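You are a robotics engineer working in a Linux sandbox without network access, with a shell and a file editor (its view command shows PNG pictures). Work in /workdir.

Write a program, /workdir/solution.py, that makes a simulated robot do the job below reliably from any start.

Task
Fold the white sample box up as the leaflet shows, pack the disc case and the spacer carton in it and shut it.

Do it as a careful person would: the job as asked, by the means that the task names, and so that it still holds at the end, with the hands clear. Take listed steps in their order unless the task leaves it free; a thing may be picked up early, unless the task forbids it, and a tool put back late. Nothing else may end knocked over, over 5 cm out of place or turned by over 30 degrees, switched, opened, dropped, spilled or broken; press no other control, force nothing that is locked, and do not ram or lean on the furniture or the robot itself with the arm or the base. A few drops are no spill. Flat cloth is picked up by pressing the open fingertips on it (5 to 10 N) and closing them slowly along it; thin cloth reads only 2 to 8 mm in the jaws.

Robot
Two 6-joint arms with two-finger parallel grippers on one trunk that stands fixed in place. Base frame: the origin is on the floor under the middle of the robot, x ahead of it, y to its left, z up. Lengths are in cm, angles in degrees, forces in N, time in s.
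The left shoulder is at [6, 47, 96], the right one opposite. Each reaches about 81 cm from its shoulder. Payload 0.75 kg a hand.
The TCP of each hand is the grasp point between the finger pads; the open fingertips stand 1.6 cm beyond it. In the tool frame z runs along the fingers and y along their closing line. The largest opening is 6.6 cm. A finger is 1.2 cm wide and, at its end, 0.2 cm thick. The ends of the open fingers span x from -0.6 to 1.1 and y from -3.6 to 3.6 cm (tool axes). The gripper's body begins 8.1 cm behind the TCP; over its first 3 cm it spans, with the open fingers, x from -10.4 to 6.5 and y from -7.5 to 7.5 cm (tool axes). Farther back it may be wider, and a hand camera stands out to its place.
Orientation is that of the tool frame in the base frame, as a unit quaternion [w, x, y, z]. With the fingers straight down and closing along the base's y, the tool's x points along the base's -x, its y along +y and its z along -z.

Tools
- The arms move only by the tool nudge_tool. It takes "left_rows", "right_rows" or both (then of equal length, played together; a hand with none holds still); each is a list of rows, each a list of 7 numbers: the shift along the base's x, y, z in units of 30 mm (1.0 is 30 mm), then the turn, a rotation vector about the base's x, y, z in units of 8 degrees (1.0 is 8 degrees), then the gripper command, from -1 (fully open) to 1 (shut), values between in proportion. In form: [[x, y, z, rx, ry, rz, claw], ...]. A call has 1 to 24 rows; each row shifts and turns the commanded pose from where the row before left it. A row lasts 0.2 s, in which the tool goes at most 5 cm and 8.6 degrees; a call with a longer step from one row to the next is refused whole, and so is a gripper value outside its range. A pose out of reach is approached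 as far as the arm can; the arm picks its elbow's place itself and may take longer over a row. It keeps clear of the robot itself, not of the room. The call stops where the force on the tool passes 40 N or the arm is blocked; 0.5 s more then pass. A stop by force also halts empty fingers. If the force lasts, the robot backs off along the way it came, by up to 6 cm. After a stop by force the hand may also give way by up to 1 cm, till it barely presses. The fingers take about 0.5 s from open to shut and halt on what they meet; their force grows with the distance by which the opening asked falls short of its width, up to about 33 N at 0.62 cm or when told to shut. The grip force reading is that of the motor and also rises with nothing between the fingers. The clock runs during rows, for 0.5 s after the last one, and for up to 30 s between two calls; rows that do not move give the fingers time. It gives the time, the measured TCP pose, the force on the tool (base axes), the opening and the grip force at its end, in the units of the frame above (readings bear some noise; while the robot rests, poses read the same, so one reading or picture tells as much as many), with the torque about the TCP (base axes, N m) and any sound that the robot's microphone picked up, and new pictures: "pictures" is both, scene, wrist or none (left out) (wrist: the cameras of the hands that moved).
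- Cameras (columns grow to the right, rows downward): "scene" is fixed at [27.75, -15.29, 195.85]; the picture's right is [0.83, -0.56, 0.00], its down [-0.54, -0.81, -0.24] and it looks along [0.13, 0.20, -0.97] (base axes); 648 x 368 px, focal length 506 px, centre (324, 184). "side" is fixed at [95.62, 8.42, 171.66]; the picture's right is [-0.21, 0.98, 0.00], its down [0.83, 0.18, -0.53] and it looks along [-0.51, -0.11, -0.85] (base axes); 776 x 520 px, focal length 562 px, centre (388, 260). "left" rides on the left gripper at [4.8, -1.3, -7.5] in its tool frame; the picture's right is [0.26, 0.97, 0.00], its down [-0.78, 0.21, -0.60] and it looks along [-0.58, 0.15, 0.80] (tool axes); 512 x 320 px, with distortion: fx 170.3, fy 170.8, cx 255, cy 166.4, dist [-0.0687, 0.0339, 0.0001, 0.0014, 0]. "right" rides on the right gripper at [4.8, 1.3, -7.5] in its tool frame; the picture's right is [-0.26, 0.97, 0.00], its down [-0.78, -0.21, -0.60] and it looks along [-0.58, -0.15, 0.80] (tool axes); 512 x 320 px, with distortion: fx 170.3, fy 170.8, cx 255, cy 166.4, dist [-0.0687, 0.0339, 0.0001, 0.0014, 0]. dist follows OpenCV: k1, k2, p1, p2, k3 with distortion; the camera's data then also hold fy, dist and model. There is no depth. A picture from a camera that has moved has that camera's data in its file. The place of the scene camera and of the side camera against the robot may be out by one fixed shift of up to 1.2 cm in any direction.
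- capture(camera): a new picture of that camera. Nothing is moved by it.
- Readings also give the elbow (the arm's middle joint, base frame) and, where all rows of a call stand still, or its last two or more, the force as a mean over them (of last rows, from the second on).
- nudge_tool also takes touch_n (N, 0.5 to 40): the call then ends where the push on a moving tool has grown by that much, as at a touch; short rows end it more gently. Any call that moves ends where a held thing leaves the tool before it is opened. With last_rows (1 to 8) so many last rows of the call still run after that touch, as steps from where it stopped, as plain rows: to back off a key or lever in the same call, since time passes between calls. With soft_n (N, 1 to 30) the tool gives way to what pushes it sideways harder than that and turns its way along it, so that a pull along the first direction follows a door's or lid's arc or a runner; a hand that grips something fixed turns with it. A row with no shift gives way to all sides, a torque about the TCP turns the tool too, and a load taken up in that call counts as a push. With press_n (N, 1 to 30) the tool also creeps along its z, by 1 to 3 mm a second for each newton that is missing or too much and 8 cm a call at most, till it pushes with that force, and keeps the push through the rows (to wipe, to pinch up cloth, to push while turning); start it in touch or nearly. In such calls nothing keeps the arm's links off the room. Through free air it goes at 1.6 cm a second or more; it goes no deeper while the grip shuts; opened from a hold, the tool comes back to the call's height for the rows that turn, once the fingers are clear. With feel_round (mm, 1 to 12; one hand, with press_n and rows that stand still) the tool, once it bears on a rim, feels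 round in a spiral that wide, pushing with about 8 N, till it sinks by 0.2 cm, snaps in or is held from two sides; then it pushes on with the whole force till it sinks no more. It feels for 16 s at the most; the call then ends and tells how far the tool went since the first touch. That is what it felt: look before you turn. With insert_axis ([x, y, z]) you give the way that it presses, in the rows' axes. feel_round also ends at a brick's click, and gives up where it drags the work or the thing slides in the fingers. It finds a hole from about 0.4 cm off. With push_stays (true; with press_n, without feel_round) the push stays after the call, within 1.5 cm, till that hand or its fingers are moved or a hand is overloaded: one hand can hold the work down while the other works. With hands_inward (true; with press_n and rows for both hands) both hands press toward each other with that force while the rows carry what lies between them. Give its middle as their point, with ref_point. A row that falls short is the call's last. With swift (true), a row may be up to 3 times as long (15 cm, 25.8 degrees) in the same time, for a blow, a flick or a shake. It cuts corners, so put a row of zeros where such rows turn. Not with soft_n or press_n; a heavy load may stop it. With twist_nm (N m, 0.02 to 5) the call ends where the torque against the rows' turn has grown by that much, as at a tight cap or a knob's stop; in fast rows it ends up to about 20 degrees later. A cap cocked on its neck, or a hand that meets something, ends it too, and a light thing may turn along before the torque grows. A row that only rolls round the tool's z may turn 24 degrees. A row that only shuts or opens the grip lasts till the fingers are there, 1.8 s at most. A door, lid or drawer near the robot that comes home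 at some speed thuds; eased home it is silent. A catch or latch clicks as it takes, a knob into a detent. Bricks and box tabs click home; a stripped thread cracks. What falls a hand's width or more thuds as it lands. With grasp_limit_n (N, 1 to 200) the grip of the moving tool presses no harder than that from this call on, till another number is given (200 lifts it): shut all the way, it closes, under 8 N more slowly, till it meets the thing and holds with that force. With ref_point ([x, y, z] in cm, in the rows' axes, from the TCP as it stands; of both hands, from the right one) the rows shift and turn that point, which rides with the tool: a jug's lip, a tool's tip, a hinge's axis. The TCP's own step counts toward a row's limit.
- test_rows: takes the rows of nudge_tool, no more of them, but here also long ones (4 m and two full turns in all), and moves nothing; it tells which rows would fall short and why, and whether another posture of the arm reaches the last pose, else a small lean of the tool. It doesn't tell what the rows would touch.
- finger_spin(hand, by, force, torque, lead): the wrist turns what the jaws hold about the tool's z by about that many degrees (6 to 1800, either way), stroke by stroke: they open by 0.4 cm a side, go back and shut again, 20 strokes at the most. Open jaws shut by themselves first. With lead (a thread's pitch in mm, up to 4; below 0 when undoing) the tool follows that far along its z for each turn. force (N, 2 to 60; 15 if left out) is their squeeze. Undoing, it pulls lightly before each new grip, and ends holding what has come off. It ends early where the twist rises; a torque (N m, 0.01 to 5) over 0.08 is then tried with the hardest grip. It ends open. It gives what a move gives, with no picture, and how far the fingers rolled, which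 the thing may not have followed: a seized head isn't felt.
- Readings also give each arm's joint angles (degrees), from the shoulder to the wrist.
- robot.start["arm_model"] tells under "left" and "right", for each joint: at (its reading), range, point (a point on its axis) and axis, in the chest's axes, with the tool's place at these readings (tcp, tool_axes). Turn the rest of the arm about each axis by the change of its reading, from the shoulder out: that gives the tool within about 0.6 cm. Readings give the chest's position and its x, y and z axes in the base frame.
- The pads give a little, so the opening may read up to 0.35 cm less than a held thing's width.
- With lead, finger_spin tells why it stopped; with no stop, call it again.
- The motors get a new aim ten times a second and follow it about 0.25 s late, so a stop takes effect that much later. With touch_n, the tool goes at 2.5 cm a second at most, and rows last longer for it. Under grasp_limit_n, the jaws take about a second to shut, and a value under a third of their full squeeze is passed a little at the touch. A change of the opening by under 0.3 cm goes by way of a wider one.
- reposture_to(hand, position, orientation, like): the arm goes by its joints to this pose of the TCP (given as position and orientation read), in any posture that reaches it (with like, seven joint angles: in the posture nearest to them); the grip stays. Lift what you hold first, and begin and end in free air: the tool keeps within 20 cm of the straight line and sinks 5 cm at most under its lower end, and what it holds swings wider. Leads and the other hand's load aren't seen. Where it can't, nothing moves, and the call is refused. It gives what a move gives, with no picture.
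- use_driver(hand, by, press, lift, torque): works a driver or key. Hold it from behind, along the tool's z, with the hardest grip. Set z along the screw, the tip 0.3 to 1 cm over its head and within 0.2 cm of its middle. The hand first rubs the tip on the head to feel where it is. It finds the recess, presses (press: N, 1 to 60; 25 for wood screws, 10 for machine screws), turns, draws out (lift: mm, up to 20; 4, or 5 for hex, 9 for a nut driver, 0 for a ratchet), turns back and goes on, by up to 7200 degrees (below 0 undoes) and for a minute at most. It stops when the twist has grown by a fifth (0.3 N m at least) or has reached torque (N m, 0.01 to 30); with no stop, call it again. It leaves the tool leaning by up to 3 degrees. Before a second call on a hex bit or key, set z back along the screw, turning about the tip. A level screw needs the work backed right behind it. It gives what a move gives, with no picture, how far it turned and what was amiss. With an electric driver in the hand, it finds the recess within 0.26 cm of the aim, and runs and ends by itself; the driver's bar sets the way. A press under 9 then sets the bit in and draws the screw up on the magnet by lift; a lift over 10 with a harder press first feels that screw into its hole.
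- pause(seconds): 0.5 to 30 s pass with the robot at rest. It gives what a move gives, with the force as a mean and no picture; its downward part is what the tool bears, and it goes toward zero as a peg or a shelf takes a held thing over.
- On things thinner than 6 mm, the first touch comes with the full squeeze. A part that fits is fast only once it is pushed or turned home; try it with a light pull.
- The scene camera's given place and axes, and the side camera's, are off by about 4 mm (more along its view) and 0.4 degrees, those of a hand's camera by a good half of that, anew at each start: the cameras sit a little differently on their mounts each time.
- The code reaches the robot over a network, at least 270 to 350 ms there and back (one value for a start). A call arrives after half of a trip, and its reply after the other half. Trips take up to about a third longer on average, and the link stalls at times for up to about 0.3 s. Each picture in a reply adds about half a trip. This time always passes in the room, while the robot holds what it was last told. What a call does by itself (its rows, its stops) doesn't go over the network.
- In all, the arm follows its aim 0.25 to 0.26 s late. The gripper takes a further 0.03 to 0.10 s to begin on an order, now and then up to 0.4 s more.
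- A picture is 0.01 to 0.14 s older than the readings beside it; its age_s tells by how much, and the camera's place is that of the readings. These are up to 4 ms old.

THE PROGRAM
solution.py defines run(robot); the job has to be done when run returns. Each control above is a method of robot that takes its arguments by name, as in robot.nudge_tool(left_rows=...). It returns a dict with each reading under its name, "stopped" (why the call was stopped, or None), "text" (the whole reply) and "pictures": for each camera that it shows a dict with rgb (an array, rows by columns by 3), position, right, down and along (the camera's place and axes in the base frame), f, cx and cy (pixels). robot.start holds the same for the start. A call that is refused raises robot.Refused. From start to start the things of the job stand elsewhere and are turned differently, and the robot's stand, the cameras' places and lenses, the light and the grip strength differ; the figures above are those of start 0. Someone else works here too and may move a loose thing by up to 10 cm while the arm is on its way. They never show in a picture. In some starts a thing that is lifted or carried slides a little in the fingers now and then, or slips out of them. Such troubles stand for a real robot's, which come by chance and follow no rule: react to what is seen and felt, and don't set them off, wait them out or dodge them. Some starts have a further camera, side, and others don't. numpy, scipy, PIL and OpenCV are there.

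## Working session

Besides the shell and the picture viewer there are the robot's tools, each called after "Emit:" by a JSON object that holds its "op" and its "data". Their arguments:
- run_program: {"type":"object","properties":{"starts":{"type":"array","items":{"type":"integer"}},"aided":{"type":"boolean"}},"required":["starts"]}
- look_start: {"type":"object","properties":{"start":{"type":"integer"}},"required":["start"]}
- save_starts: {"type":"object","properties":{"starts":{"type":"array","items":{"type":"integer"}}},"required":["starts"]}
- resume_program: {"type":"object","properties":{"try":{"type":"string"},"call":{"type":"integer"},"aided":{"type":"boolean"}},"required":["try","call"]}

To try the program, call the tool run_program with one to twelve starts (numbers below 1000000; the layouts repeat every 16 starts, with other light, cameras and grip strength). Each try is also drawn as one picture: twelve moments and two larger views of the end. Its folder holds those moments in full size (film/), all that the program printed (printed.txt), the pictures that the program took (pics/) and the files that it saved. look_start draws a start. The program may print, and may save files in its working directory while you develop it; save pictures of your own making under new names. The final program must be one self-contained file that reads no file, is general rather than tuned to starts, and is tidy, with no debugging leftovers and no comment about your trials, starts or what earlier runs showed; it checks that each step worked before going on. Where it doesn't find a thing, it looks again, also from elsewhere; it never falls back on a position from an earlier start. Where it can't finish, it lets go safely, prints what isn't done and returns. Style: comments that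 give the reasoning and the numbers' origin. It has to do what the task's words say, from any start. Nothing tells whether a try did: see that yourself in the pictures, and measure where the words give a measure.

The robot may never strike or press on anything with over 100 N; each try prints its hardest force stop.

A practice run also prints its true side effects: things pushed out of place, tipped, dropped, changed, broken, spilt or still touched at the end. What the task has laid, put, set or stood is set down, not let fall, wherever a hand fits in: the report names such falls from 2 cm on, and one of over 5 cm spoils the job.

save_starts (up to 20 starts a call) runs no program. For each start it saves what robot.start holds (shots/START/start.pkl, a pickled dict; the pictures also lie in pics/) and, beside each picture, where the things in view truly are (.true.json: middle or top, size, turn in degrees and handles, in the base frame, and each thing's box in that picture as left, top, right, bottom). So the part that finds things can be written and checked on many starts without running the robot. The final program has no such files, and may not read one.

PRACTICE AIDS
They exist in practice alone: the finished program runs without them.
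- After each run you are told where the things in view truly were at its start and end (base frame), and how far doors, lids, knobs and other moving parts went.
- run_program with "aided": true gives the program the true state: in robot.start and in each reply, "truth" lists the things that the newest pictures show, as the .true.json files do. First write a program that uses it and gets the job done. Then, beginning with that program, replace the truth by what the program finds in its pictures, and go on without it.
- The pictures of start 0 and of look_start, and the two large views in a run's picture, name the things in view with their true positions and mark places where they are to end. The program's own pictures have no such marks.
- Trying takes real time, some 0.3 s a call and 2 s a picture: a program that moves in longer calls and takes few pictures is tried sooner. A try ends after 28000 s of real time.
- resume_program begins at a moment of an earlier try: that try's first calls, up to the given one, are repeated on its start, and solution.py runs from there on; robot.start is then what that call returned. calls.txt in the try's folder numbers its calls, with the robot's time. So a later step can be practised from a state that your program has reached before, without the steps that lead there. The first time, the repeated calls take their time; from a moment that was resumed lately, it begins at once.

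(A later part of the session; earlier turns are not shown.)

View /tmp/m.png

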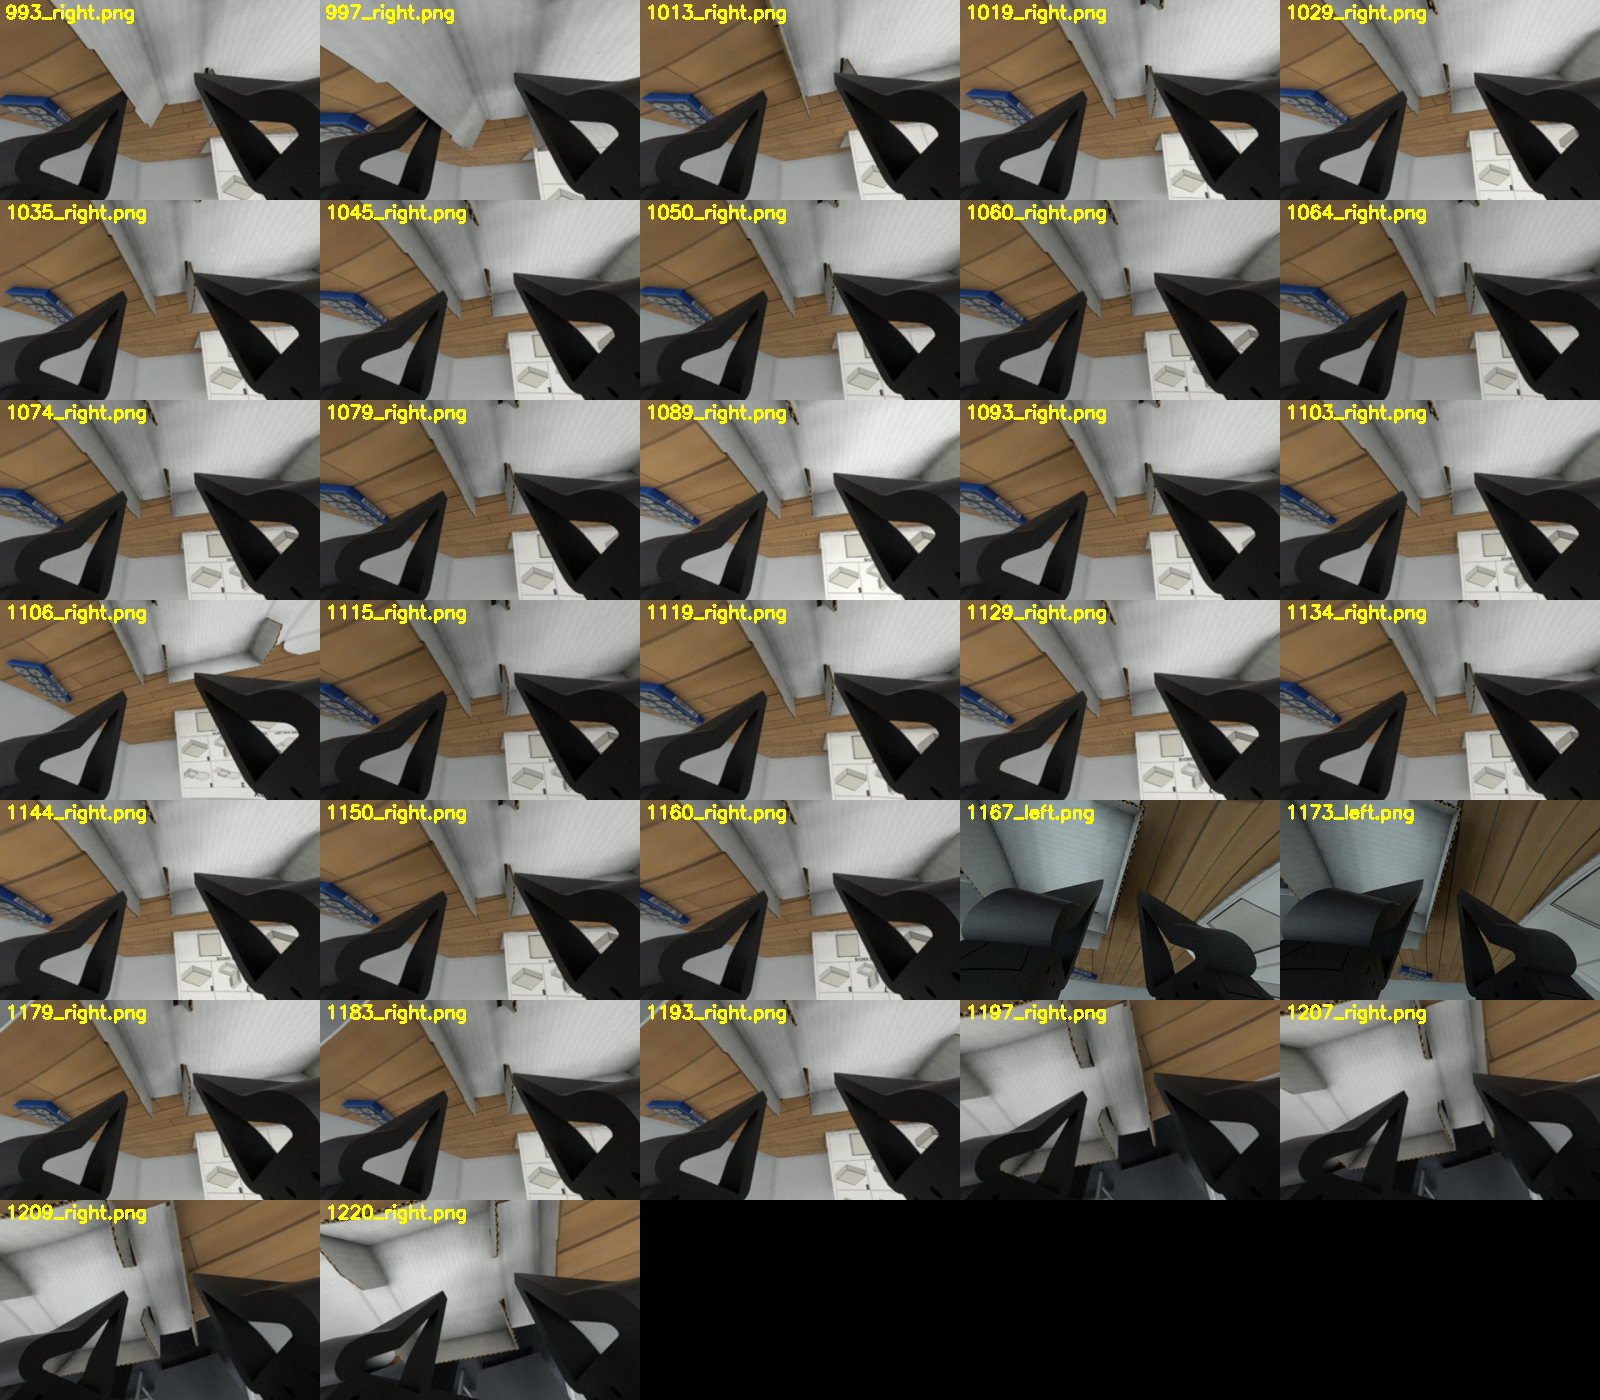

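```bash
cd /workdir; python3 dev/final.py; (timeout 100 python3 dev/fake_final.py 7 2>&1 | tail -2); cp solution.py bak/final_3.py; cp -r src bak/src_1713; diff bak/final_2.py bak/final_3.py
```

```text
2581 lines; longest 152
Stopped at 875 s: the lid has not stayed shut
Not done, because the lid has not stayed shut: lid
825c825,827
<         lower fingertip stays in its place meanwhile, as it may stand on something."""
---
>         lower fingertip stays in its place meanwhile, as it may stand on something. A folded wall
>         springs open against the fingers and makes the light box cling to them, so fingers that had
>         anything between them open fully before the hand travels."""
830c832,833
<         self.move(hand, (p, R, opening, 0 * EZ), (), (p + 2 * EZ - 2 * R[:, 2],), (p + 5.5 * EZ - 2 * R[:, 2],), step=1.2)
---
>         shed = [(None, None, OPEN), (), (), ()] * int(arm.gap > 0.1)
>         self.move(hand, (p, R, opening, 0 * EZ), (), (p + 2 * EZ - 2 * R[:, 2],), (p + 5.5 * EZ - 2 * R[:, 2],), *shed, step=1.2)
1005a1009,1011
>         if np.abs(arm.goal - arm.q).max() > 1:      # the robot has turned the wrist over by itself
>             arm.stay()
>             arm.knows, arm.trim = "nothing", 0 * arm.trim
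1035a1042,1048
>     def come_near(self, hand, p, R, opening):
>         """A straight line will do only for a short way and a small turn (3 cm, 26 degrees): a longer
>         turn may run the wrist into the end of its range."""
>         p0, R0 = self.arms[hand].pose()
>         if np.linalg.norm(p0 - p) > 3 or np.trace(R0.T @ R) < 2.8:
>             self.travel(hand, p, R, opening)
> 
1815,1816c1828
<         if np.linalg.norm(self.local(hand)[0] - p) > 3 or np.trace(self.local(hand)[1].T @ R) < 2.8:
<             self.travel(hand, *self.world(p, R)[:2], opening)
---
>         self.come_near(hand, *self.world(p, R)[:2], opening)
2306,2308c2318,2319
<         if np.linalg.norm(self.arms[hand].pose()[0] - pose()[0]) > 3:
<             self.park(HANDS[hand == "left"])
<             self.travel(hand, *pose(), opening)
---
>         self.park(HANDS[hand == "left"])
>         self.come_near(hand, *pose(), opening)
```

Emit:
{"op": "run_program", "data": {"starts": [220,221,222,223,224,225,226,227,228,229,230,234]}}

```text
start 220: the program ran to its end; ended at 2278 s after 1126 calls; force stops 1, the hardest at 43 N; side effects: none; picture: runs/105_start220/film.png
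truly, at the start (base frame, cm): white sample box middle [34.5, 3.1, 74.1], turned -12.0 degrees; disc case middle [27.3, -31.9, 75.1], turned -112.0 degrees; white sample box inside top [34.6, 3.3, 74.3], turned -12.0 degrees; spacer carton middle [40.0, -34.6, 75.1], turned 139.0 degrees; white sample box left side middle [23.1, 5.5, 74.1], turned to 0.0 degrees (shut 90.0, open 0.0); white sample box front wall middle [32.2, -8.4, 74.1], turned to -0.0 degrees (shut 90.0, open 0.0); white sample box left front ear middle [20.7, -6.0, 74.1], turned to -0.0 degrees (shut 90.0, open 0.0); white sample box wall top middle [31.6, -11.2, 74.1], turned to -0.0 degrees (shut 90.0, open 0.0); white sample box right front ear middle [43.6, -10.8, 74.1], turned to -0.0 degrees (shut 90.0, open 0.0); white sample box inner wall middle [31.0, -14.0, 74.1], turned to -0.0 degrees (shut 90.0, open 0.0); white sample box back wall middle [36.9, 14.6, 74.1], turned to -0.0 degrees (shut 90.0, open 0.0); white sample box left back ear middle [25.4, 16.9, 74.1], turned to 0.0 degrees (shut 90.0, open 0.0); white sample box right side middle [46.0, 0.7, 74.1], turned to 0.0 degrees (shut 90.0, open 0.0); white sample box right back ear middle [48.4, 12.2, 74.1], turned to 0.0 degrees (shut 90.0, open 0.0); white sample box lid middle [39.2, 25.6, 74.1], turned to 0.0 degrees (shut 90.0, open 0.0); white sample box left lid wing middle [28.8, 28.1, 74.1], turned to 0.0 degrees (shut 90.0, open 0.0)
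truly, at the end (base frame, cm): white sample box middle [37.1, 1.9, 74.1], turned -11.0 degrees; disc case middle [37.6, 5.3, 75.4], turned -11.0 degrees; white sample box inside top [37.1, 2.0, 74.3], turned -11.0 degrees; spacer carton middle [36.5, -1.2, 75.4], turned -11.0 degrees; white sample box left back ear middle [32.5, 11.7, 76.7], turned to 89.5 degrees (shut 90.0, open 0.0); white sample box back wall middle [38.8, 11.0, 76.7], turned to 87.7 degrees (shut 90.0, open 0.0); white sample box wall top middle [35.4, -6.8, 79.2], turned to 91.2 degrees (shut 90.0, open 0.0); white sample box front wall middle [35.3, -7.2, 76.7], turned to 89.4 degrees (shut 90.0, open 0.0); white sample box left front ear middle [29.3, -5.7, 76.7], turned to 89.6 degrees (shut 90.0, open 0.0); white sample box inner wall middle [35.5, -6.5, 76.7], turned to 88.0 degrees (shut 90.0, open 0.0)
truly, parts that move: white sample box left side turns from 90 (shut) to 0 (open) degrees: 0 at the start, 0 to 161.9 on the way, 89.8 at the end; white sample box front wall turns from 90 (shut) to 0 (open) degrees: -0 at the start, -0.2 to 90.6 on the way, 89.4 at the end; white sample box left front ear turns from 90 (shut) to 0 (open) degrees: -0 at the start, -76.6 to 152.2 on the way, 89.6 at the end; white sample box wall top turns from 90 (shut) to 0 (open) degrees: -0 at the start, -0.1 to 93.9 on the way, 91.2 at the end; white sample box right front ear turns from 90 (shut) to 0 (open) degrees: -0 at the start, -74.3 to 156.2 on the way, 89.6 at the end; white sample box inner wall turns from 90 (shut) to 0 (open) degrees: -0 at the start, -0 to 137.7 on the way, 88 at the end; white sample box back wall turns from 90 (shut) to 0 (open) degrees: -0 at the start, -1.4 to 90.5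 on the way, 87.7 at the end; white sample box left back ear turns from 90 (shut) to 0 (open) degrees: 0 at the start, -77 to 154.1 on the way, 89.5 at the end
Stopped at 291 s: no hand reaches the right side

start 221: the program ran to its end; ended at 2436 s after 1252 calls; force stops 1, the hardest at 44 N; side effects: none; picture: runs/105_start221/film.png
truly, at the start (base frame, cm): white sample box middle [47.1, 4.7, 74.1], turned 3.0 degrees; disc case middle [39.6, -33.0, 75.1], turned -32.0 degrees; white sample box inside top [47.1, 4.9, 74.3], turned 3.0 degrees; spacer carton middle [52.2, -33.0, 75.1], turned 98.0 degrees; white sample box left side middle [35.4, 4.2, 74.1], turned to 0.0 degrees (shut 90.0, open 0.0); white sample box left back ear middle [34.9, 15.8, 74.1], turned to 0.0 degrees (shut 90.0, open 0.0); white sample box left front ear middle [36.0, -7.6, 74.1], turned to -0.0 degrees (shut 90.0, open 0.0); white sample box inner wall middle [47.9, -12.7, 74.1], turned to -0.0 degrees (shut 90.0, open 0.0); white sample box wall top middle [47.8, -9.9, 74.1], turned to -0.0 degrees (shut 90.0, open 0.0); white sample box front wall middle [47.7, -7.0, 74.1], turned to -0.0 degrees (shut 90.0, open 0.0); white sample box back wall middle [46.6, 16.4, 74.1], turned to -0.0 degrees (shut 90.0, open 0.0); white sample box left lid wing middle [35.4, 27.4, 74.1], turned to 0.0 degrees (shut 90.0, open 0.0); white sample box right front ear middle [59.3, -6.5, 74.1], turned to -0.0 degrees (shut 90.0, open 0.0); white sample box lid middle [46.1, 27.6, 74.1], turned to 0.0 degrees (shut 90.0, open 0.0); white sample box right side middle [58.8, 5.2, 74.1], turned to 0.0 degrees (shut 90.0, open 0.0)
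truly, at the end (base frame, cm): white sample box middle [41.9, -1.9, 74.1], turned -6.0 degrees; disc case middle [42.4, 2.3, 75.4], turned 172.0 degrees; white sample box inside top [41.9, -1.8, 74.3], turned -6.0 degrees; spacer carton middle [41.0, -4.7, 75.4], turned 174.0 degrees; white sample box wall top middle [40.9, -10.7, 79.3], turned to 90.4 degrees (shut 90.0, open 0.0); white sample box left front ear middle [34.8, -10.0, 76.7], turned to 89.6 degrees (shut 90.0, open 0.0); white sample box front wall middle [40.9, -11.1, 76.7], turned to 89.4 degrees (shut 90.0, open 0.0); white sample box inner wall middle [41.0, -10.3, 76.7], turned to 88.8 degrees (shut 90.0, open 0.0); white sample box lid flap middle [41.0, -9.9, 76.7], turned to 86.0 degrees (shut 90.0, open 0.0); white sample box left back ear middle [36.6, 7.6, 76.7], turned to 89.5 degrees (shut 90.0, open 0.0)
truly, parts that move: white sample box left side turns from 90 (shut) to 0 (open) degrees: 0 at the start, 0 to 162 on the way, 90.3 at the end; white sample box left back ear turns from 90 (shut) to 0 (open) degrees: 0 at the start, -77.3 to 153.6 on the way, 89.5 at the end; white sample box left front ear turns from 90 (shut) to 0 (open) degrees: -0 at the start, -76.9 to 158.1 on the way, 89.6 at the end; white sample box inner wall turns from 90 (shut) to 0 (open) degrees: -0 at the start, -0.1 to 154.9 on the way, 88.8 at the end; white sample box wall top turns from 90 (shut) to 0 (open) degrees: -0 at the start, -0.1 to 93.8 on the way, 90.4 at the end; white sample box front wall turns from 90 (shut) to 0 (open) degrees: -0 at the start, -0.3 to 90.7 on the way, 89.4 at the end; white sample box back wall turns from 90 (shut) to 0 (open) degrees: -0 at the start, -1.2 to 90.5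 on the way, 87.6 at the end; white sample box left lid wing turns from 90 (shut) to 0 (open) degrees: 0 at the start, 0 to 158.8 on the way, 89.5 at the end

start 222: the program ran to its end; ended at 2864 s after 1452 calls; force stops 1, the hardest at 44 N; side effects: none; picture: runs/105_start222/film.png
truly, at the start (base frame, cm): white sample box middle [41.3, 2.4, 74.1], turned 34.0 degrees; disc case middle [25.4, -27.9, 75.1], turned -103.0 degrees; white sample box inside top [41.2, 2.6, 74.3], turned 34.0 degrees; spacer carton middle [41.2, -35.6, 75.1], turned -22.0 degrees; white sample box back wall middle [34.8, 12.2, 74.1], turned to -0.0 degrees (shut 90.0, open 0.0); white sample box left side middle [31.5, -4.1, 74.1], turned to 0.0 degrees (shut 90.0, open 0.0); white sample box left back ear middle [25.1, 5.7, 74.1], turned to 0.0 degrees (shut 90.0, open 0.0); white sample box right side middle [51.0, 8.9, 74.1], turned to 0.0 degrees (shut 90.0, open 0.0); white sample box front wall middle [47.8, -7.3, 74.1], turned to -0.0 degrees (shut 90.0, open 0.0); white sample box right back ear middle [44.5, 18.6, 74.1], turned to 0.0 degrees (shut 90.0, open 0.0); white sample box left front ear middle [38.0, -13.8, 74.1], turned to -0.0 degrees (shut 90.0, open 0.0); white sample box lid middle [28.6, 21.5, 74.1], turned to 0.0 degrees (shut 90.0, open 0.0); white sample box left lid wing middle [19.5, 15.9, 74.1], turned to 0.0 degrees (shut 90.0, open 0.0); white sample box wall top middle [49.4, -9.7, 74.1], turned to -0.0 degrees (shut 90.0, open 0.0); white sample box inner wall middle [50.9, -12.1, 74.1], turned to -0.0 degrees (shut 90.0, open 0.0); white sample box right front ear middle [57.5, -0.9, 74.1], turned to -0.0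 degrees (shut 90.0, open 0.0)
truly, at the end (base frame, cm): white sample box middle [43.6, -3.6, 74.1], turned 0.0 degrees; disc case middle [43.4, -0.1, 75.4], turned 0.0 degrees; white sample box inside top [43.6, -3.4, 74.3], turned 0.0 degrees; spacer carton middle [43.7, -6.7, 75.4], turned 180.0 degrees; white sample box left front ear middle [37.4, -12.4, 76.7], turned to 89.6 degrees (shut 90.0, open 0.0); white sample box wall top middle [43.6, -12.4, 79.3], turned to 87.5 degrees (shut 90.0, open 0.0); white sample box front wall middle [43.6, -12.8, 76.7], turned to 89.4 degrees (shut 90.0, open 0.0); white sample box inner wall middle [43.6, -12.1, 76.8], turned to 91.7 degrees (shut 90.0, open 0.0); white sample box lid flap middle [43.6, -11.6, 77.0], turned to 86.9 degrees (shut 90.0, open 0.0)
truly, parts that move: white sample box back wall turns from 90 (shut) to 0 (open) degrees: -0 at the start, -1.9 to 90.5 on the way, 87.6 at the end; white sample box left side turns from 90 (shut) to 0 (open) degrees: 0 at the start, 0 to 160.1 on the way, 90.2 at the end; white sample box left back ear turns from 90 (shut) to 0 (open) degrees: 0 at the start, -69.6 to 154.6 on the way, 89.5 at the end; white sample box right side turns from 90 (shut) to 0 (open) degrees: 0 at the start, 0 to 161.5 on the way, 90.3 at the end; white sample box front wall turns from 90 (shut) to 0 (open) degrees: -0 at the start, -0.3 to 90.7 on the way, 89.4 at the end; white sample box right back ear turns from 90 (shut) to 0 (open) degrees: 0 at the start, -75.1 to 157 on the way, 89.5 at the end; white sample box left front ear turns from 90 (shut) to 0 (open) degrees: -0 at the start, -69.3 to 156.7 on the way, 89.6 at the end; white sample box lid turns from 90 (shut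) to 0 (open) degrees: 0 at the start, -1.1 to 94.5 on the way, 92.8 at the end
Stopped at 2703 s: the spacer carton has moved

start 223: the program ran to its end; ended at 2349 s after 1111 calls; force stops 1, the hardest at 40 N; side effects: none; picture: runs/105_start223/film.png
truly, at the start (base frame, cm): white sample box middle [30.5, 13.6, 74.1], turned 59.0 degrees; disc case middle [48.2, -5.1, 75.1], turned -160.0 degrees; white sample box inside top [30.4, 13.6, 74.3], turned 59.0 degrees; spacer carton middle [58.5, -9.1, 75.1], turned -130.0 degrees; white sample box left front ear middle [34.5, -2.5, 74.1], turned to -0.0 degrees (shut 90.0, open 0.0); white sample box right side middle [36.6, 23.6, 74.1], turned to 0.0 degrees (shut 90.0, open 0.0); white sample box left side middle [24.4, 3.5, 74.1], turned to 0.0 degrees (shut 90.0, open 0.0); white sample box right front ear middle [46.6, 17.5, 74.1], turned to -0.0 degrees (shut 90.0, open 0.0); white sample box wall top middle [43.0, 6.0, 74.1], turned to -0.0 degrees (shut 90.0, open 0.0); white sample box front wall middle [40.5, 7.5, 74.1], turned to -0.0 degrees (shut 90.0, open 0.0); white sample box inner wall middle [45.4, 4.5, 74.1], turned to -0.0 degrees (shut 90.0, open 0.0); white sample box right back ear middle [26.6, 29.6, 74.1], turned to 0.0 degrees (shut 90.0, open 0.0); white sample box back wall middle [20.5, 19.6, 74.1], turned to -0.0 degrees (shut 90.0, open 0.0); leaflet middle [54.9, 40.6, 87.3], turned -53.0 degrees; white sample box right lid wing middle [16.2, 34.8, 74.1], turned to 0.0 degrees (shut 90.0, open 0.0); white sample box lid middle [10.9, 25.5, 74.1], turned to 0.0 degrees (shut 90.0, open 0.0)
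truly, at the end (base frame, cm): white sample box middle [38.3, -8.6, 74.1], turned 1.0 degrees; disc case middle [38.3, -4.9, 75.4], turned 2.0 degrees; white sample box inside top [38.3, -8.4, 74.3], turned 1.0 degrees; spacer carton middle [38.6, -11.6, 75.4], turned 1.0 degrees; white sample box wall top middle [38.5, -17.4, 79.2], turned to 90.8 degrees (shut 90.0, open 0.0); leaflet middle [54.9, 40.6, 87.3], turned -53.0 degrees; white sample box left front ear middle [32.3, -17.5, 76.7], turned to 89.6 degrees (shut 90.0, open 0.0); white sample box front wall middle [38.5, -17.7, 76.7], turned to 89.4 degrees (shut 90.0, open 0.0); white sample box inner wall middle [38.5, -17.0, 76.7], turned to 88.4 degrees (shut 90.0, open 0.0); white sample box lid flap middle [38.5, -16.6, 76.5], turned to 85.3 degrees (shut 90.0, open 0.0); white sample box right front ear middle [44.7, -17.3, 76.7], turned to 89.6 degrees (shut 90.0, open 0.0); white sample box left side middle [29.2, -8.7, 76.7], turned to 89.9 degrees (shut 90.0, open 0.0); white sample box left lid wing middle [29.6, -8.3, 76.9], turned to 89.7 degrees (shut 90.0, open 0.0); white sample box lid middle [38.3, -7.9, 78.9], turned to 94.5 degrees (shut 90.0, open 0.0)
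truly, parts that move: white sample box left front ear turns from 90 (shut) to 0 (open) degrees: -0 at the start, -75.6 to 152.8 on the way, 89.6 at the end; white sample box right side turns from 90 (shut) to 0 (open) degrees: 0 at the start, 0 to 162.2 on the way, 90.2 at the end; white sample box left side turns from 90 (shut) to 0 (open) degrees: 0 at the start, 0 to 161.7 on the way, 89.9 at the end; white sample box right front ear turns from 90 (shut) to 0 (open) degrees: -0 at the start, -77.7 to 156.6 on the way, 89.6 at the end; white sample box wall top turns from 90 (shut) to 0 (open) degrees: -0 at the start, -0 to 93.9 on the way, 90.8 at the end; white sample box front wall turns from 90 (shut) to 0 (open) degrees: -0 at the start, -0.3 to 90.6 on the way, 89.4 at the end; white sample box inner wall turns from 90 (shut) to 0 (open) degrees: -0 at the start, -0.1 to 147 on the way, 88.4 at the end; white sample box right back ear turns from 90 (shut) to 0 (open) degrees: 0 at the start, -78.1 to 157 on the way, 89.5 at the end

start 224: the program ran to its end; ended at 2196 s after 1067 calls; force stops 1, the hardest at 43 N; side effects: none; picture: runs/105_start224/film.png
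truly, at the start (base frame, cm): white sample box middle [33.7, 9.0, 74.1], turned 36.0 degrees; disc case middle [61.1, -11.1, 75.1], turned -116.0 degrees; white sample box inside top [33.6, 9.1, 74.3], turned 36.0 degrees; spacer carton middle [65.5, 12.3, 75.1], turned -20.0 degrees; white sample box right side middle [43.1, 15.9, 74.1], turned to 0.0 degrees (shut 90.0, open 0.0); white sample box right back ear middle [36.2, 25.3, 74.1], turned to 0.0 degrees (shut 90.0, open 0.0); white sample box back wall middle [26.7, 18.4, 74.1], turned to -0.0 degrees (shut 90.0, open 0.0); white sample box right front ear middle [50.1, 6.4, 74.1], turned to -0.0 degrees (shut 90.0, open 0.0); white sample box right lid wing middle [28.5, 34.0, 74.1], turned to 0.0 degrees (shut 90.0, open 0.0); white sample box front wall middle [40.6, -0.5, 74.1], turned to -0.0 degrees (shut 90.0, open 0.0); white sample box lid middle [20.1, 27.5, 74.1], turned to 0.0 degrees (shut 90.0, open 0.0); white sample box left side middle [24.2, 2.0, 74.1], turned to 0.0 degrees (shut 90.0, open 0.0); white sample box left back ear middle [17.3, 11.5, 74.1], turned to 0.0 degrees (shut 90.0, open 0.0); white sample box wall top middle [42.3, -2.8, 74.1], turned to -0.0 degrees (shut 90.0, open 0.0); white sample box inner wall middle [44.0, -5.1, 74.1], turned to -0.0 degrees (shut 90.0, open 0.0); leaflet middle [51.7, 46.5, 87.3], turned -38.0 degrees
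truly, at the end (base frame, cm): white sample box inside top [43.7, 2.5, 74.3], turned 16.0 degrees; leaflet middle [51.7, 46.5, 87.3], turned -38.0 degrees; white sample box back wall middle [41.2, 11.2, 76.7], turned to 87.6 degrees (shut 90.0, open 0.0)
truly, parts that move: white sample box right side turns from 90 (shut) to 0 (open) degrees: 0 at the start, 0 to 161.9 on the way, 90.7 at the end; white sample box right back ear turns from 90 (shut) to 0 (open) degrees: 0 at the start, -41.6 to 158.8 on the way, 89.5 at the end; white sample box back wall turns from 90 (shut) to 0 (open) degrees: -0 at the start, -2 to 90.5 on the way, 87.6 at the end; white sample box right front ear turns from 90 (shut) to 0 (open) degrees: -0 at the start, -76.5 to 155 on the way, 89.6 at the end; white sample box right lid wing turns from 90 (shut) to 0 (open) degrees: 0 at the start, 0 to 157.1 on the way, 93.6 at the end; white sample box front wall turns from 90 (shut) to 0 (open) degrees: -0 at the start, -0.4 to 90.6 on the way, 89.4 at the end; white sample box lid turns from 90 (shut) to 0 (open) degrees: 0 at the start, -1.2 to 94.5 on the way, 93.9 at the end; white sample box left side turns from 90 (shut) to 0 (open) degrees: 0 at the start, 0 to 162 on the way, 89.6 at the end

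start 225: the program ran to its end; ended at 2353 s after 1145 calls; force stops 1, the hardest at 50 N; side effects: none; picture: runs/105_start225/film.png
truly, at the start (base frame, cm): white sample box middle [37.0, 10.0, 74.1], turned 51.0 degrees; disc case middle [58.3, -10.4, 75.1], turned 51.0 degrees; white sample box inside top [36.9, 10.1, 74.3], turned 51.0 degrees; spacer carton middle [68.9, -15.9, 75.1], turned 115.0 degrees; white sample box back wall middle [27.9, 17.4, 74.1], turned to -0.0 degrees (shut 90.0, open 0.0); white sample box left back ear middle [20.6, 8.2, 74.1], turned to 0.0 degrees (shut 90.0, open 0.0); white sample box left side middle [29.7, 0.9, 74.1], turned to 0.0 degrees (shut 90.0, open 0.0); white sample box lid middle [19.1, 24.4, 74.1], turned to 0.0 degrees (shut 90.0, open 0.0); white sample box left lid wing middle [12.2, 16.3, 74.1], turned to 0.0 degrees (shut 90.0, open 0.0); white sample box right back ear middle [35.2, 26.5, 74.1], turned to 0.0 degrees (shut 90.0, open 0.0); white sample box right side middle [44.3, 19.2, 74.1], turned to 0.0 degrees (shut 90.0, open 0.0); white sample box right lid wing middle [25.6, 32.9, 74.1], turned to 0.0 degrees (shut 90.0, open 0.0); white sample box front wall middle [46.1, 2.7, 74.1], turned to -0.0 degrees (shut 90.0, open 0.0); white sample box left front ear middle [38.8, -6.4, 74.1], turned to -0.0 degrees (shut 90.0, open 0.0); white sample box wall top middle [48.4, 0.9, 74.1], turned to -0.0 degrees (shut 90.0, open 0.0); white sample box right front ear middle [53.5, 11.8, 74.1], turned to -0.0 degrees (shut 90.0, open 0.0)
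truly, at the end (base frame, cm): white sample box middle [38.3, -0.8, 74.1], turned 16.0 degrees; disc case middle [37.1, 3.2, 75.4], turned 15.0 degrees; white sample box inside top [38.3, -0.6, 74.3], turned 16.0 degrees; spacer carton middle [38.9, -3.8, 75.4], turned 15.0 degrees; leaflet middle [58.6, 31.6, 87.3], turned -43.0 degrees; white sample box left front ear middle [34.7, -11.0, 76.7], turned to 89.6 degrees (shut 90.0, open 0.0); white sample box wall top middle [40.7, -9.3, 79.2], turned to 91.7 degrees (shut 90.0, open 0.0); white sample box front wall middle [40.8, -9.6, 76.7], turned to 89.4 degrees (shut 90.0, open 0.0); white sample box back wall middle [35.8, 8.1, 76.7], turned to 87.7 degrees (shut 90.0, open 0.0); white sample box inner wall middle [40.6, -8.9, 76.7], turned to 87.5 degrees (shut 90.0, open 0.0); white sample box right back ear middle [42.0, 9.4, 76.7], turned to 89.5 degrees (shut 90.0, open 0.0); white sample box lid flap middle [40.5, -8.5, 76.5], turned to 85.3 degrees (shut 90.0, open 0.0); white sample box left back ear middle [29.9, 6.0, 76.7], turned to 89.5 degrees (shut 90.0, open 0.0)
truly, parts that move: white sample box back wall turns from 90 (shut) to 0 (open) degrees: -0 at the start, -2 to 90.5 on the way, 87.7 at the end; white sample box left back ear turns from 90 (shut) to 0 (open) degrees: 0 at the start, -76.3 to 155.8 on the way, 89.5 at the end; white sample box left side turns from 90 (shut) to 0 (open) degrees: 0 at the start, 0 to 161.8 on the way, 89.7 at the end; white sample box lid turns from 90 (shut) to 0 (open) degrees: 0 at the start, -1.1 to 94.5 on the way, 94.5 at the end; white sample box left lid wing turns from 90 (shut) to 0 (open) degrees: 0 at the start, 0 to 164.6 on the way, 98.1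 at the end; white sample box right back ear turns from 90 (shut) to 0 (open) degrees: 0 at the start, -77.9 to 156.3 on the way, 89.5 at the end; white sample box right side turns from 90 (shut) to 0 (open) degrees: 0 at the start, 0 to 162.2 on the way, 89.7 at the end; white sample box right lid wing turns from 90 (shut) to 0 (open) degrees: 0 at the start, 0 to 162.4 on the way, 90.7 at the end

start 226: the program ran to its end; ended at 2420 s after 1206 calls; force stops 1, the hardest at 40 N; side effects: none; picture: runs/105_start226/film.png
truly, at the start (base frame, cm): white sample box middle [38.5, 22.9, 74.1], turned 52.0 degrees; disc case middle [60.9, -15.9, 75.1], turned -143.0 degrees; white sample box inside top [38.3, 23.0, 74.3], turned 52.0 degrees; spacer carton middle [50.0, -6.8, 75.1], turned -16.0 degrees; white sample box back wall middle [29.2, 30.2, 74.1], turned to -0.0 degrees (shut 90.0, open 0.0); white sample box left back ear middle [22.1, 20.9, 74.1], turned to 0.0 degrees (shut 90.0, open 0.0); white sample box left side middle [31.3, 13.7, 74.1], turned to 0.0 degrees (shut 90.0, open 0.0); white sample box right back ear middle [36.5, 39.3, 74.1], turned to 0.0 degrees (shut 90.0, open 0.0); white sample box right side middle [45.7, 32.2, 74.1], turned to 0.0 degrees (shut 90.0, open 0.0); white sample box lid middle [20.4, 37.1, 74.1], turned to 0.0 degrees (shut 90.0, open 0.0); white sample box front wall middle [47.7, 15.7, 74.1], turned to -0.0 degrees (shut 90.0, open 0.0); white sample box left lid wing middle [13.6, 28.8, 74.1], turned to 0.0 degrees (shut 90.0, open 0.0); white sample box right lid wing middle [26.8, 45.7, 74.1], turned to 0.0 degrees (shut 90.0, open 0.0); white sample box wall top middle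 [50.0, 13.9, 74.1], turned to -0.0 degrees (shut 90.0, open 0.0); white sample box left front ear middle [40.5, 6.5, 74.1], turned to -0.0 degrees (shut 90.0, open 0.0); leaflet middle [61.9, 37.4, 87.3], turned -58.0 degrees
truly, at the end (base frame, cm): white sample box middle [42.5, 1.9, 74.1], turned 18.0 degrees; disc case middle [41.3, 5.3, 75.4], turned -162.0 degrees; white sample box inside top [42.4, 2.1, 74.3], turned 18.0 degrees; spacer carton middle [43.5, -0.9, 75.4], turned 18.0 degrees; leaflet middle [61.9, 37.4, 87.3], turned -58.0 degrees; white sample box back wall middle [39.6, 10.7, 76.7], turned to 87.6 degrees (shut 90.0, open 0.0); white sample box left back ear middle [33.7, 8.3, 76.7], turned to 89.4 degrees (shut 90.0, open 0.0); white sample box right back ear middle [45.7, 12.3, 76.7], turned to 89.5 degrees (shut 90.0, open 0.0); white sample box left front ear middle [39.3, -8.4, 76.7], turned to 89.6 degrees (shut 90.0, open 0.0)
truly, parts that move: white sample box back wall turns from 90 (shut) to 0 (open) degrees: -0 at the start, -1.9 to 90.5 on the way, 87.6 at the end; white sample box left back ear turns from 90 (shut) to 0 (open) degrees: 0 at the start, -77.4 to 154 on the way, 89.4 at the end; white sample box left side turns from 90 (shut) to 0 (open) degrees: 0 at the start, 0 to 162.1 on the way, 89.6 at the end; white sample box right back ear turns from 90 (shut) to 0 (open) degrees: 0 at the start, -77.2 to 157.4 on the way, 89.5 at the end; white sample box right side turns from 90 (shut) to 0 (open) degrees: 0 at the start, 0 to 162 on the way, 90.1 at the end; white sample box lid turns from 90 (shut) to 0 (open) degrees: 0 at the start, -1.1 to 94.2 on the way, 92.5 at the end; white sample box front wall turns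 from 90 (shut) to 0 (open) degrees: -0 at the start, -0.3 to 90.6 on the way, 89.4 at the end; white sample box left lid wing turns from 90 (shut) to 0 (open) degrees: 0 at the start, 0 to 155.2 on the way, 89.8 at the end

start 227: the program ran to its end; ended at 2689 s after 1394 calls; force stops 1, the hardest at 40 N; side effects: none; picture: runs/105_start227/film.png
truly, at the start (base frame, cm): white sample box middle [39.3, 9.7, 74.1], turned 65.0 degrees; disc case middle [58.9, -6.4, 75.1], turned -101.0 degrees; white sample box inside top [39.1, 9.8, 74.3], turned 65.0 degrees; spacer carton middle [66.6, 15.8, 75.1], turned -91.0 degrees; white sample box left side middle [34.4, -0.9, 74.1], turned to 0.0 degrees (shut 90.0, open 0.0); white sample box left front ear middle [45.1, -5.8, 74.1], turned to -0.0 degrees (shut 90.0, open 0.0); white sample box right back ear middle [33.5, 25.2, 74.1], turned to 0.0 degrees (shut 90.0, open 0.0); white sample box right side middle [44.1, 20.4, 74.1], turned to 0.0 degrees (shut 90.0, open 0.0); white sample box back wall middle [28.6, 14.6, 74.1], turned to -0.0 degrees (shut 90.0, open 0.0); white sample box left back ear middle [23.8, 3.9, 74.1], turned to 0.0 degrees (shut 90.0, open 0.0); white sample box right lid wing middle [22.6, 29.1, 74.1], turned to 0.0 degrees (shut 90.0, open 0.0); white sample box lid middle [18.4, 19.3, 74.1], turned to 0.0 degrees (shut 90.0, open 0.0); white sample box front wall middle [49.9, 4.8, 74.1], turned to -0.0 degrees (shut 90.0, open 0.0); white sample box wall top middle [52.6, 3.6, 74.1], turned to -0.0 degrees (shut 90.0, open 0.0); leaflet middle [42.1, 51.7, 87.3], turned -33.0 degrees; white sample box right front ear middle [54.8, 15.5, 74.1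], turned to -0.0 degrees (shut 90.0, open 0.0)
truly, at the end (base frame, cm): white sample box middle [47.2, 0.7, 74.1], turned 8.0 degrees; disc case middle [46.8, 4.8, 75.4], turned -173.0 degrees; white sample box inside top [47.2, 0.9, 74.3], turned 8.0 degrees; spacer carton middle [47.5, -2.0, 75.4], turned 7.0 degrees; leaflet middle [42.1, 51.7, 87.3], turned -33.0 degrees; white sample box left front ear middle [42.2, -8.9, 76.7], turned to 89.6 degrees (shut 90.0, open 0.0)
truly, parts that move: white sample box left side turns from 90 (shut) to 0 (open) degrees: 0 at the start, 0 to 161.9 on the way, 89.8 at the end; white sample box left front ear turns from 90 (shut) to 0 (open) degrees: -0 at the start, -76.4 to 153.8 on the way, 89.6 at the end; white sample box right back ear turns from 90 (shut) to 0 (open) degrees: 0 at the start, -77.3 to 158.4 on the way, 89.5 at the end; white sample box right side turns from 90 (shut) to 0 (open) degrees: 0 at the start, 0 to 162 on the way, 90.8 at the end; white sample box back wall turns from 90 (shut) to 0 (open) degrees: -0 at the start, -1.6 to 90.5 on the way, 87.7 at the end; white sample box left back ear turns from 90 (shut) to 0 (open) degrees: 0 at the start, -76.8 to 155.2 on the way, 89.5 at the end; white sample box right lid wing turns from 90 (shut) to 0 (open) degrees: 0 at the start, 0 to 161.8 on the way, 96.5 at the end; white sample box lid turns from 90 (shut) to 0 (open) degrees: 0 at the start, -2.5 to 94.5 on the way, 94.5 at the end
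Stopped at 2187 s: the fingers missed the disc case
Stopped at 2439 s: stopped in row 9 (left hand): the held thing left the tool; the commanded pose is now the measured one

start 228: the program ran to its end; ended at 2372 s after 1198 calls; force stops 0; side effects: none; picture: runs/105_start228/film.png
truly, at the start (base frame, cm): white sample box middle [34.4, 11.7, 74.1], turned 44.0 degrees; disc case middle [64.9, 14.3, 75.1], turned -39.0 degrees; white sample box inside top [34.2, 11.8, 74.3], turned 44.0 degrees; spacer carton middle [52.7, -9.4, 75.1], turned 98.0 degrees; white sample box right back ear middle [34.5, 28.3, 74.1], turned to 0.0 degrees (shut 90.0, open 0.0); white sample box right side middle [42.7, 19.9, 74.1], turned to 0.0 degrees (shut 90.0, open 0.0); white sample box back wall middle [26.1, 20.1, 74.1], turned to -0.0 degrees (shut 90.0, open 0.0); white sample box left front ear middle [34.2, -4.9, 74.1], turned to -0.0 degrees (shut 90.0, open 0.0); leaflet middle [47.5, 41.8, 87.3], turned -54.0 degrees; white sample box left side middle [26.0, 3.5, 74.1], turned to 0.0 degrees (shut 90.0, open 0.0); white sample box front wall middle [42.6, 3.4, 74.1], turned to -0.0 degrees (shut 90.0, open 0.0); white sample box wall top middle [44.6, 1.3, 74.1], turned to -0.0 degrees (shut 90.0, open 0.0); white sample box right lid wing middle [25.7, 35.8, 74.1], turned to 0.0 degrees (shut 90.0, open 0.0); white sample box inner wall middle [46.6, -0.7, 74.1], turned to -0.0 degrees (shut 90.0, open 0.0); white sample box lid middle [18.3, 28.1, 74.1], turned to 0.0 degrees (shut 90.0, open 0.0); white sample box right front ear middle [50.9, 11.5, 74.1], turned to -0.0 degrees (shut 90.0, open 0.0)
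truly, at the end (base frame, cm): white sample box middle [40.0, 0.5, 74.1], turned 21.0 degrees; disc case middle [40.4, 1.1, 77.0], turned -149.0 degrees; white sample box inside top [39.9, 0.6, 74.3], turned 21.0 degrees; spacer carton middle [62.1, -32.5, 75.1], turned 15.0 degrees; white sample box lid flap middle [29.5, 27.5, 85.5], turned to 80.7 degrees (shut 90.0, open 0.0); leaflet middle [47.5, 41.8, 87.3], turned -54.0 degrees; white sample box right lid wing middle [40.5, 23.3, 81.9], turned to 90.3 degrees (shut 90.0, open 0.0); white sample box lid middle [32.2, 20.7, 79.9], turned to -1.4 degrees (shut 90.0, open 0.0); white sample box left lid wing middle [24.5, 17.2, 81.9], turned to 97.2 degrees (shut 90.0, open 0.0); white sample box back wall middle [35.9, 11.2, 75.3], turned to 25.7 degrees (shut 90.0, open 0.0); white sample box left front ear middle [37.3, -10.0, 76.7], turned to 89.6 degrees (shut 90.0, open 0.0); white sample box right back ear middle [42.7, 11.1, 76.7], turned to 87.6 degrees (shut 90.0, open 0.0); white sample box left back ear middle [30.9, 6.4, 76.7], turned to 90.7 degrees (shut 90.0, open 0.0); white sample box wall top middle [43.2, -7.8, 79.3], turned to 88.4 degrees (shut 90.0, open 0.0)
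truly, parts that move: white sample box right back ear turns from 90 (shut) to 0 (open) degrees: 0 at the start, -77.7 to 156 on the way, 87.6 at the end; white sample box right side turns from 90 (shut) to 0 (open) degrees: 0 at the start, 0 to 162.2 on the way, 89.1 at the end; white sample box back wall turns from 90 (shut) to 0 (open) degrees: -0 at the start, -1.4 to 72.9 on the way, 25.7 at the end; white sample box left front ear turns from 90 (shut) to 0 (open) degrees: -0 at the start, -76.7 to 155.8 on the way, 89.6 at the end; white sample box left side turns from 90 (shut) to 0 (open) degrees: 0 at the start, 0 to 162 on the way, 89.4 at the end; white sample box front wall turns from 90 (shut) to 0 (open) degrees: -0 at the start, -0.3 to 90.6 on the way, 89.4 at the end; white sample box wall top turns from 90 (shut) to 0 (open) degrees: -0 at the start, -0.1 to 91 on the way, 88.4 at the end; white sample box right lid wing turns from 90 (shut) to 0 (open) degrees: 0 at the start, 0 to 160.4 on the way, 90.3 at the end
Stopped at 178 s: stopped in row 24 (left hand): the held thing left the tool; the commanded pose is now the measured one
Stopped at 2150 s: the disc case has moved
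Stopped at 2231 s: the disc case has moved
Stopped at 2268 s: the disc case is not where it was
Stopped at 2287 s: no hand reaches the disc case
Stopped at 2305 s: no hand reaches the disc case
Stopped at 2324 s: no hand reaches the disc case
Stopped at 2349 s: no hand reaches the disc case
Stopped at 2367 s: no hand reaches the disc case
Not done, because no hand reaches the disc case: disc case, spacer carton, lid

start 229: the program ran to its end; ended at 2302 s after 1090 calls; force stops 1, the hardest at 40 N; side effects: none; picture: runs/105_start229/film.png
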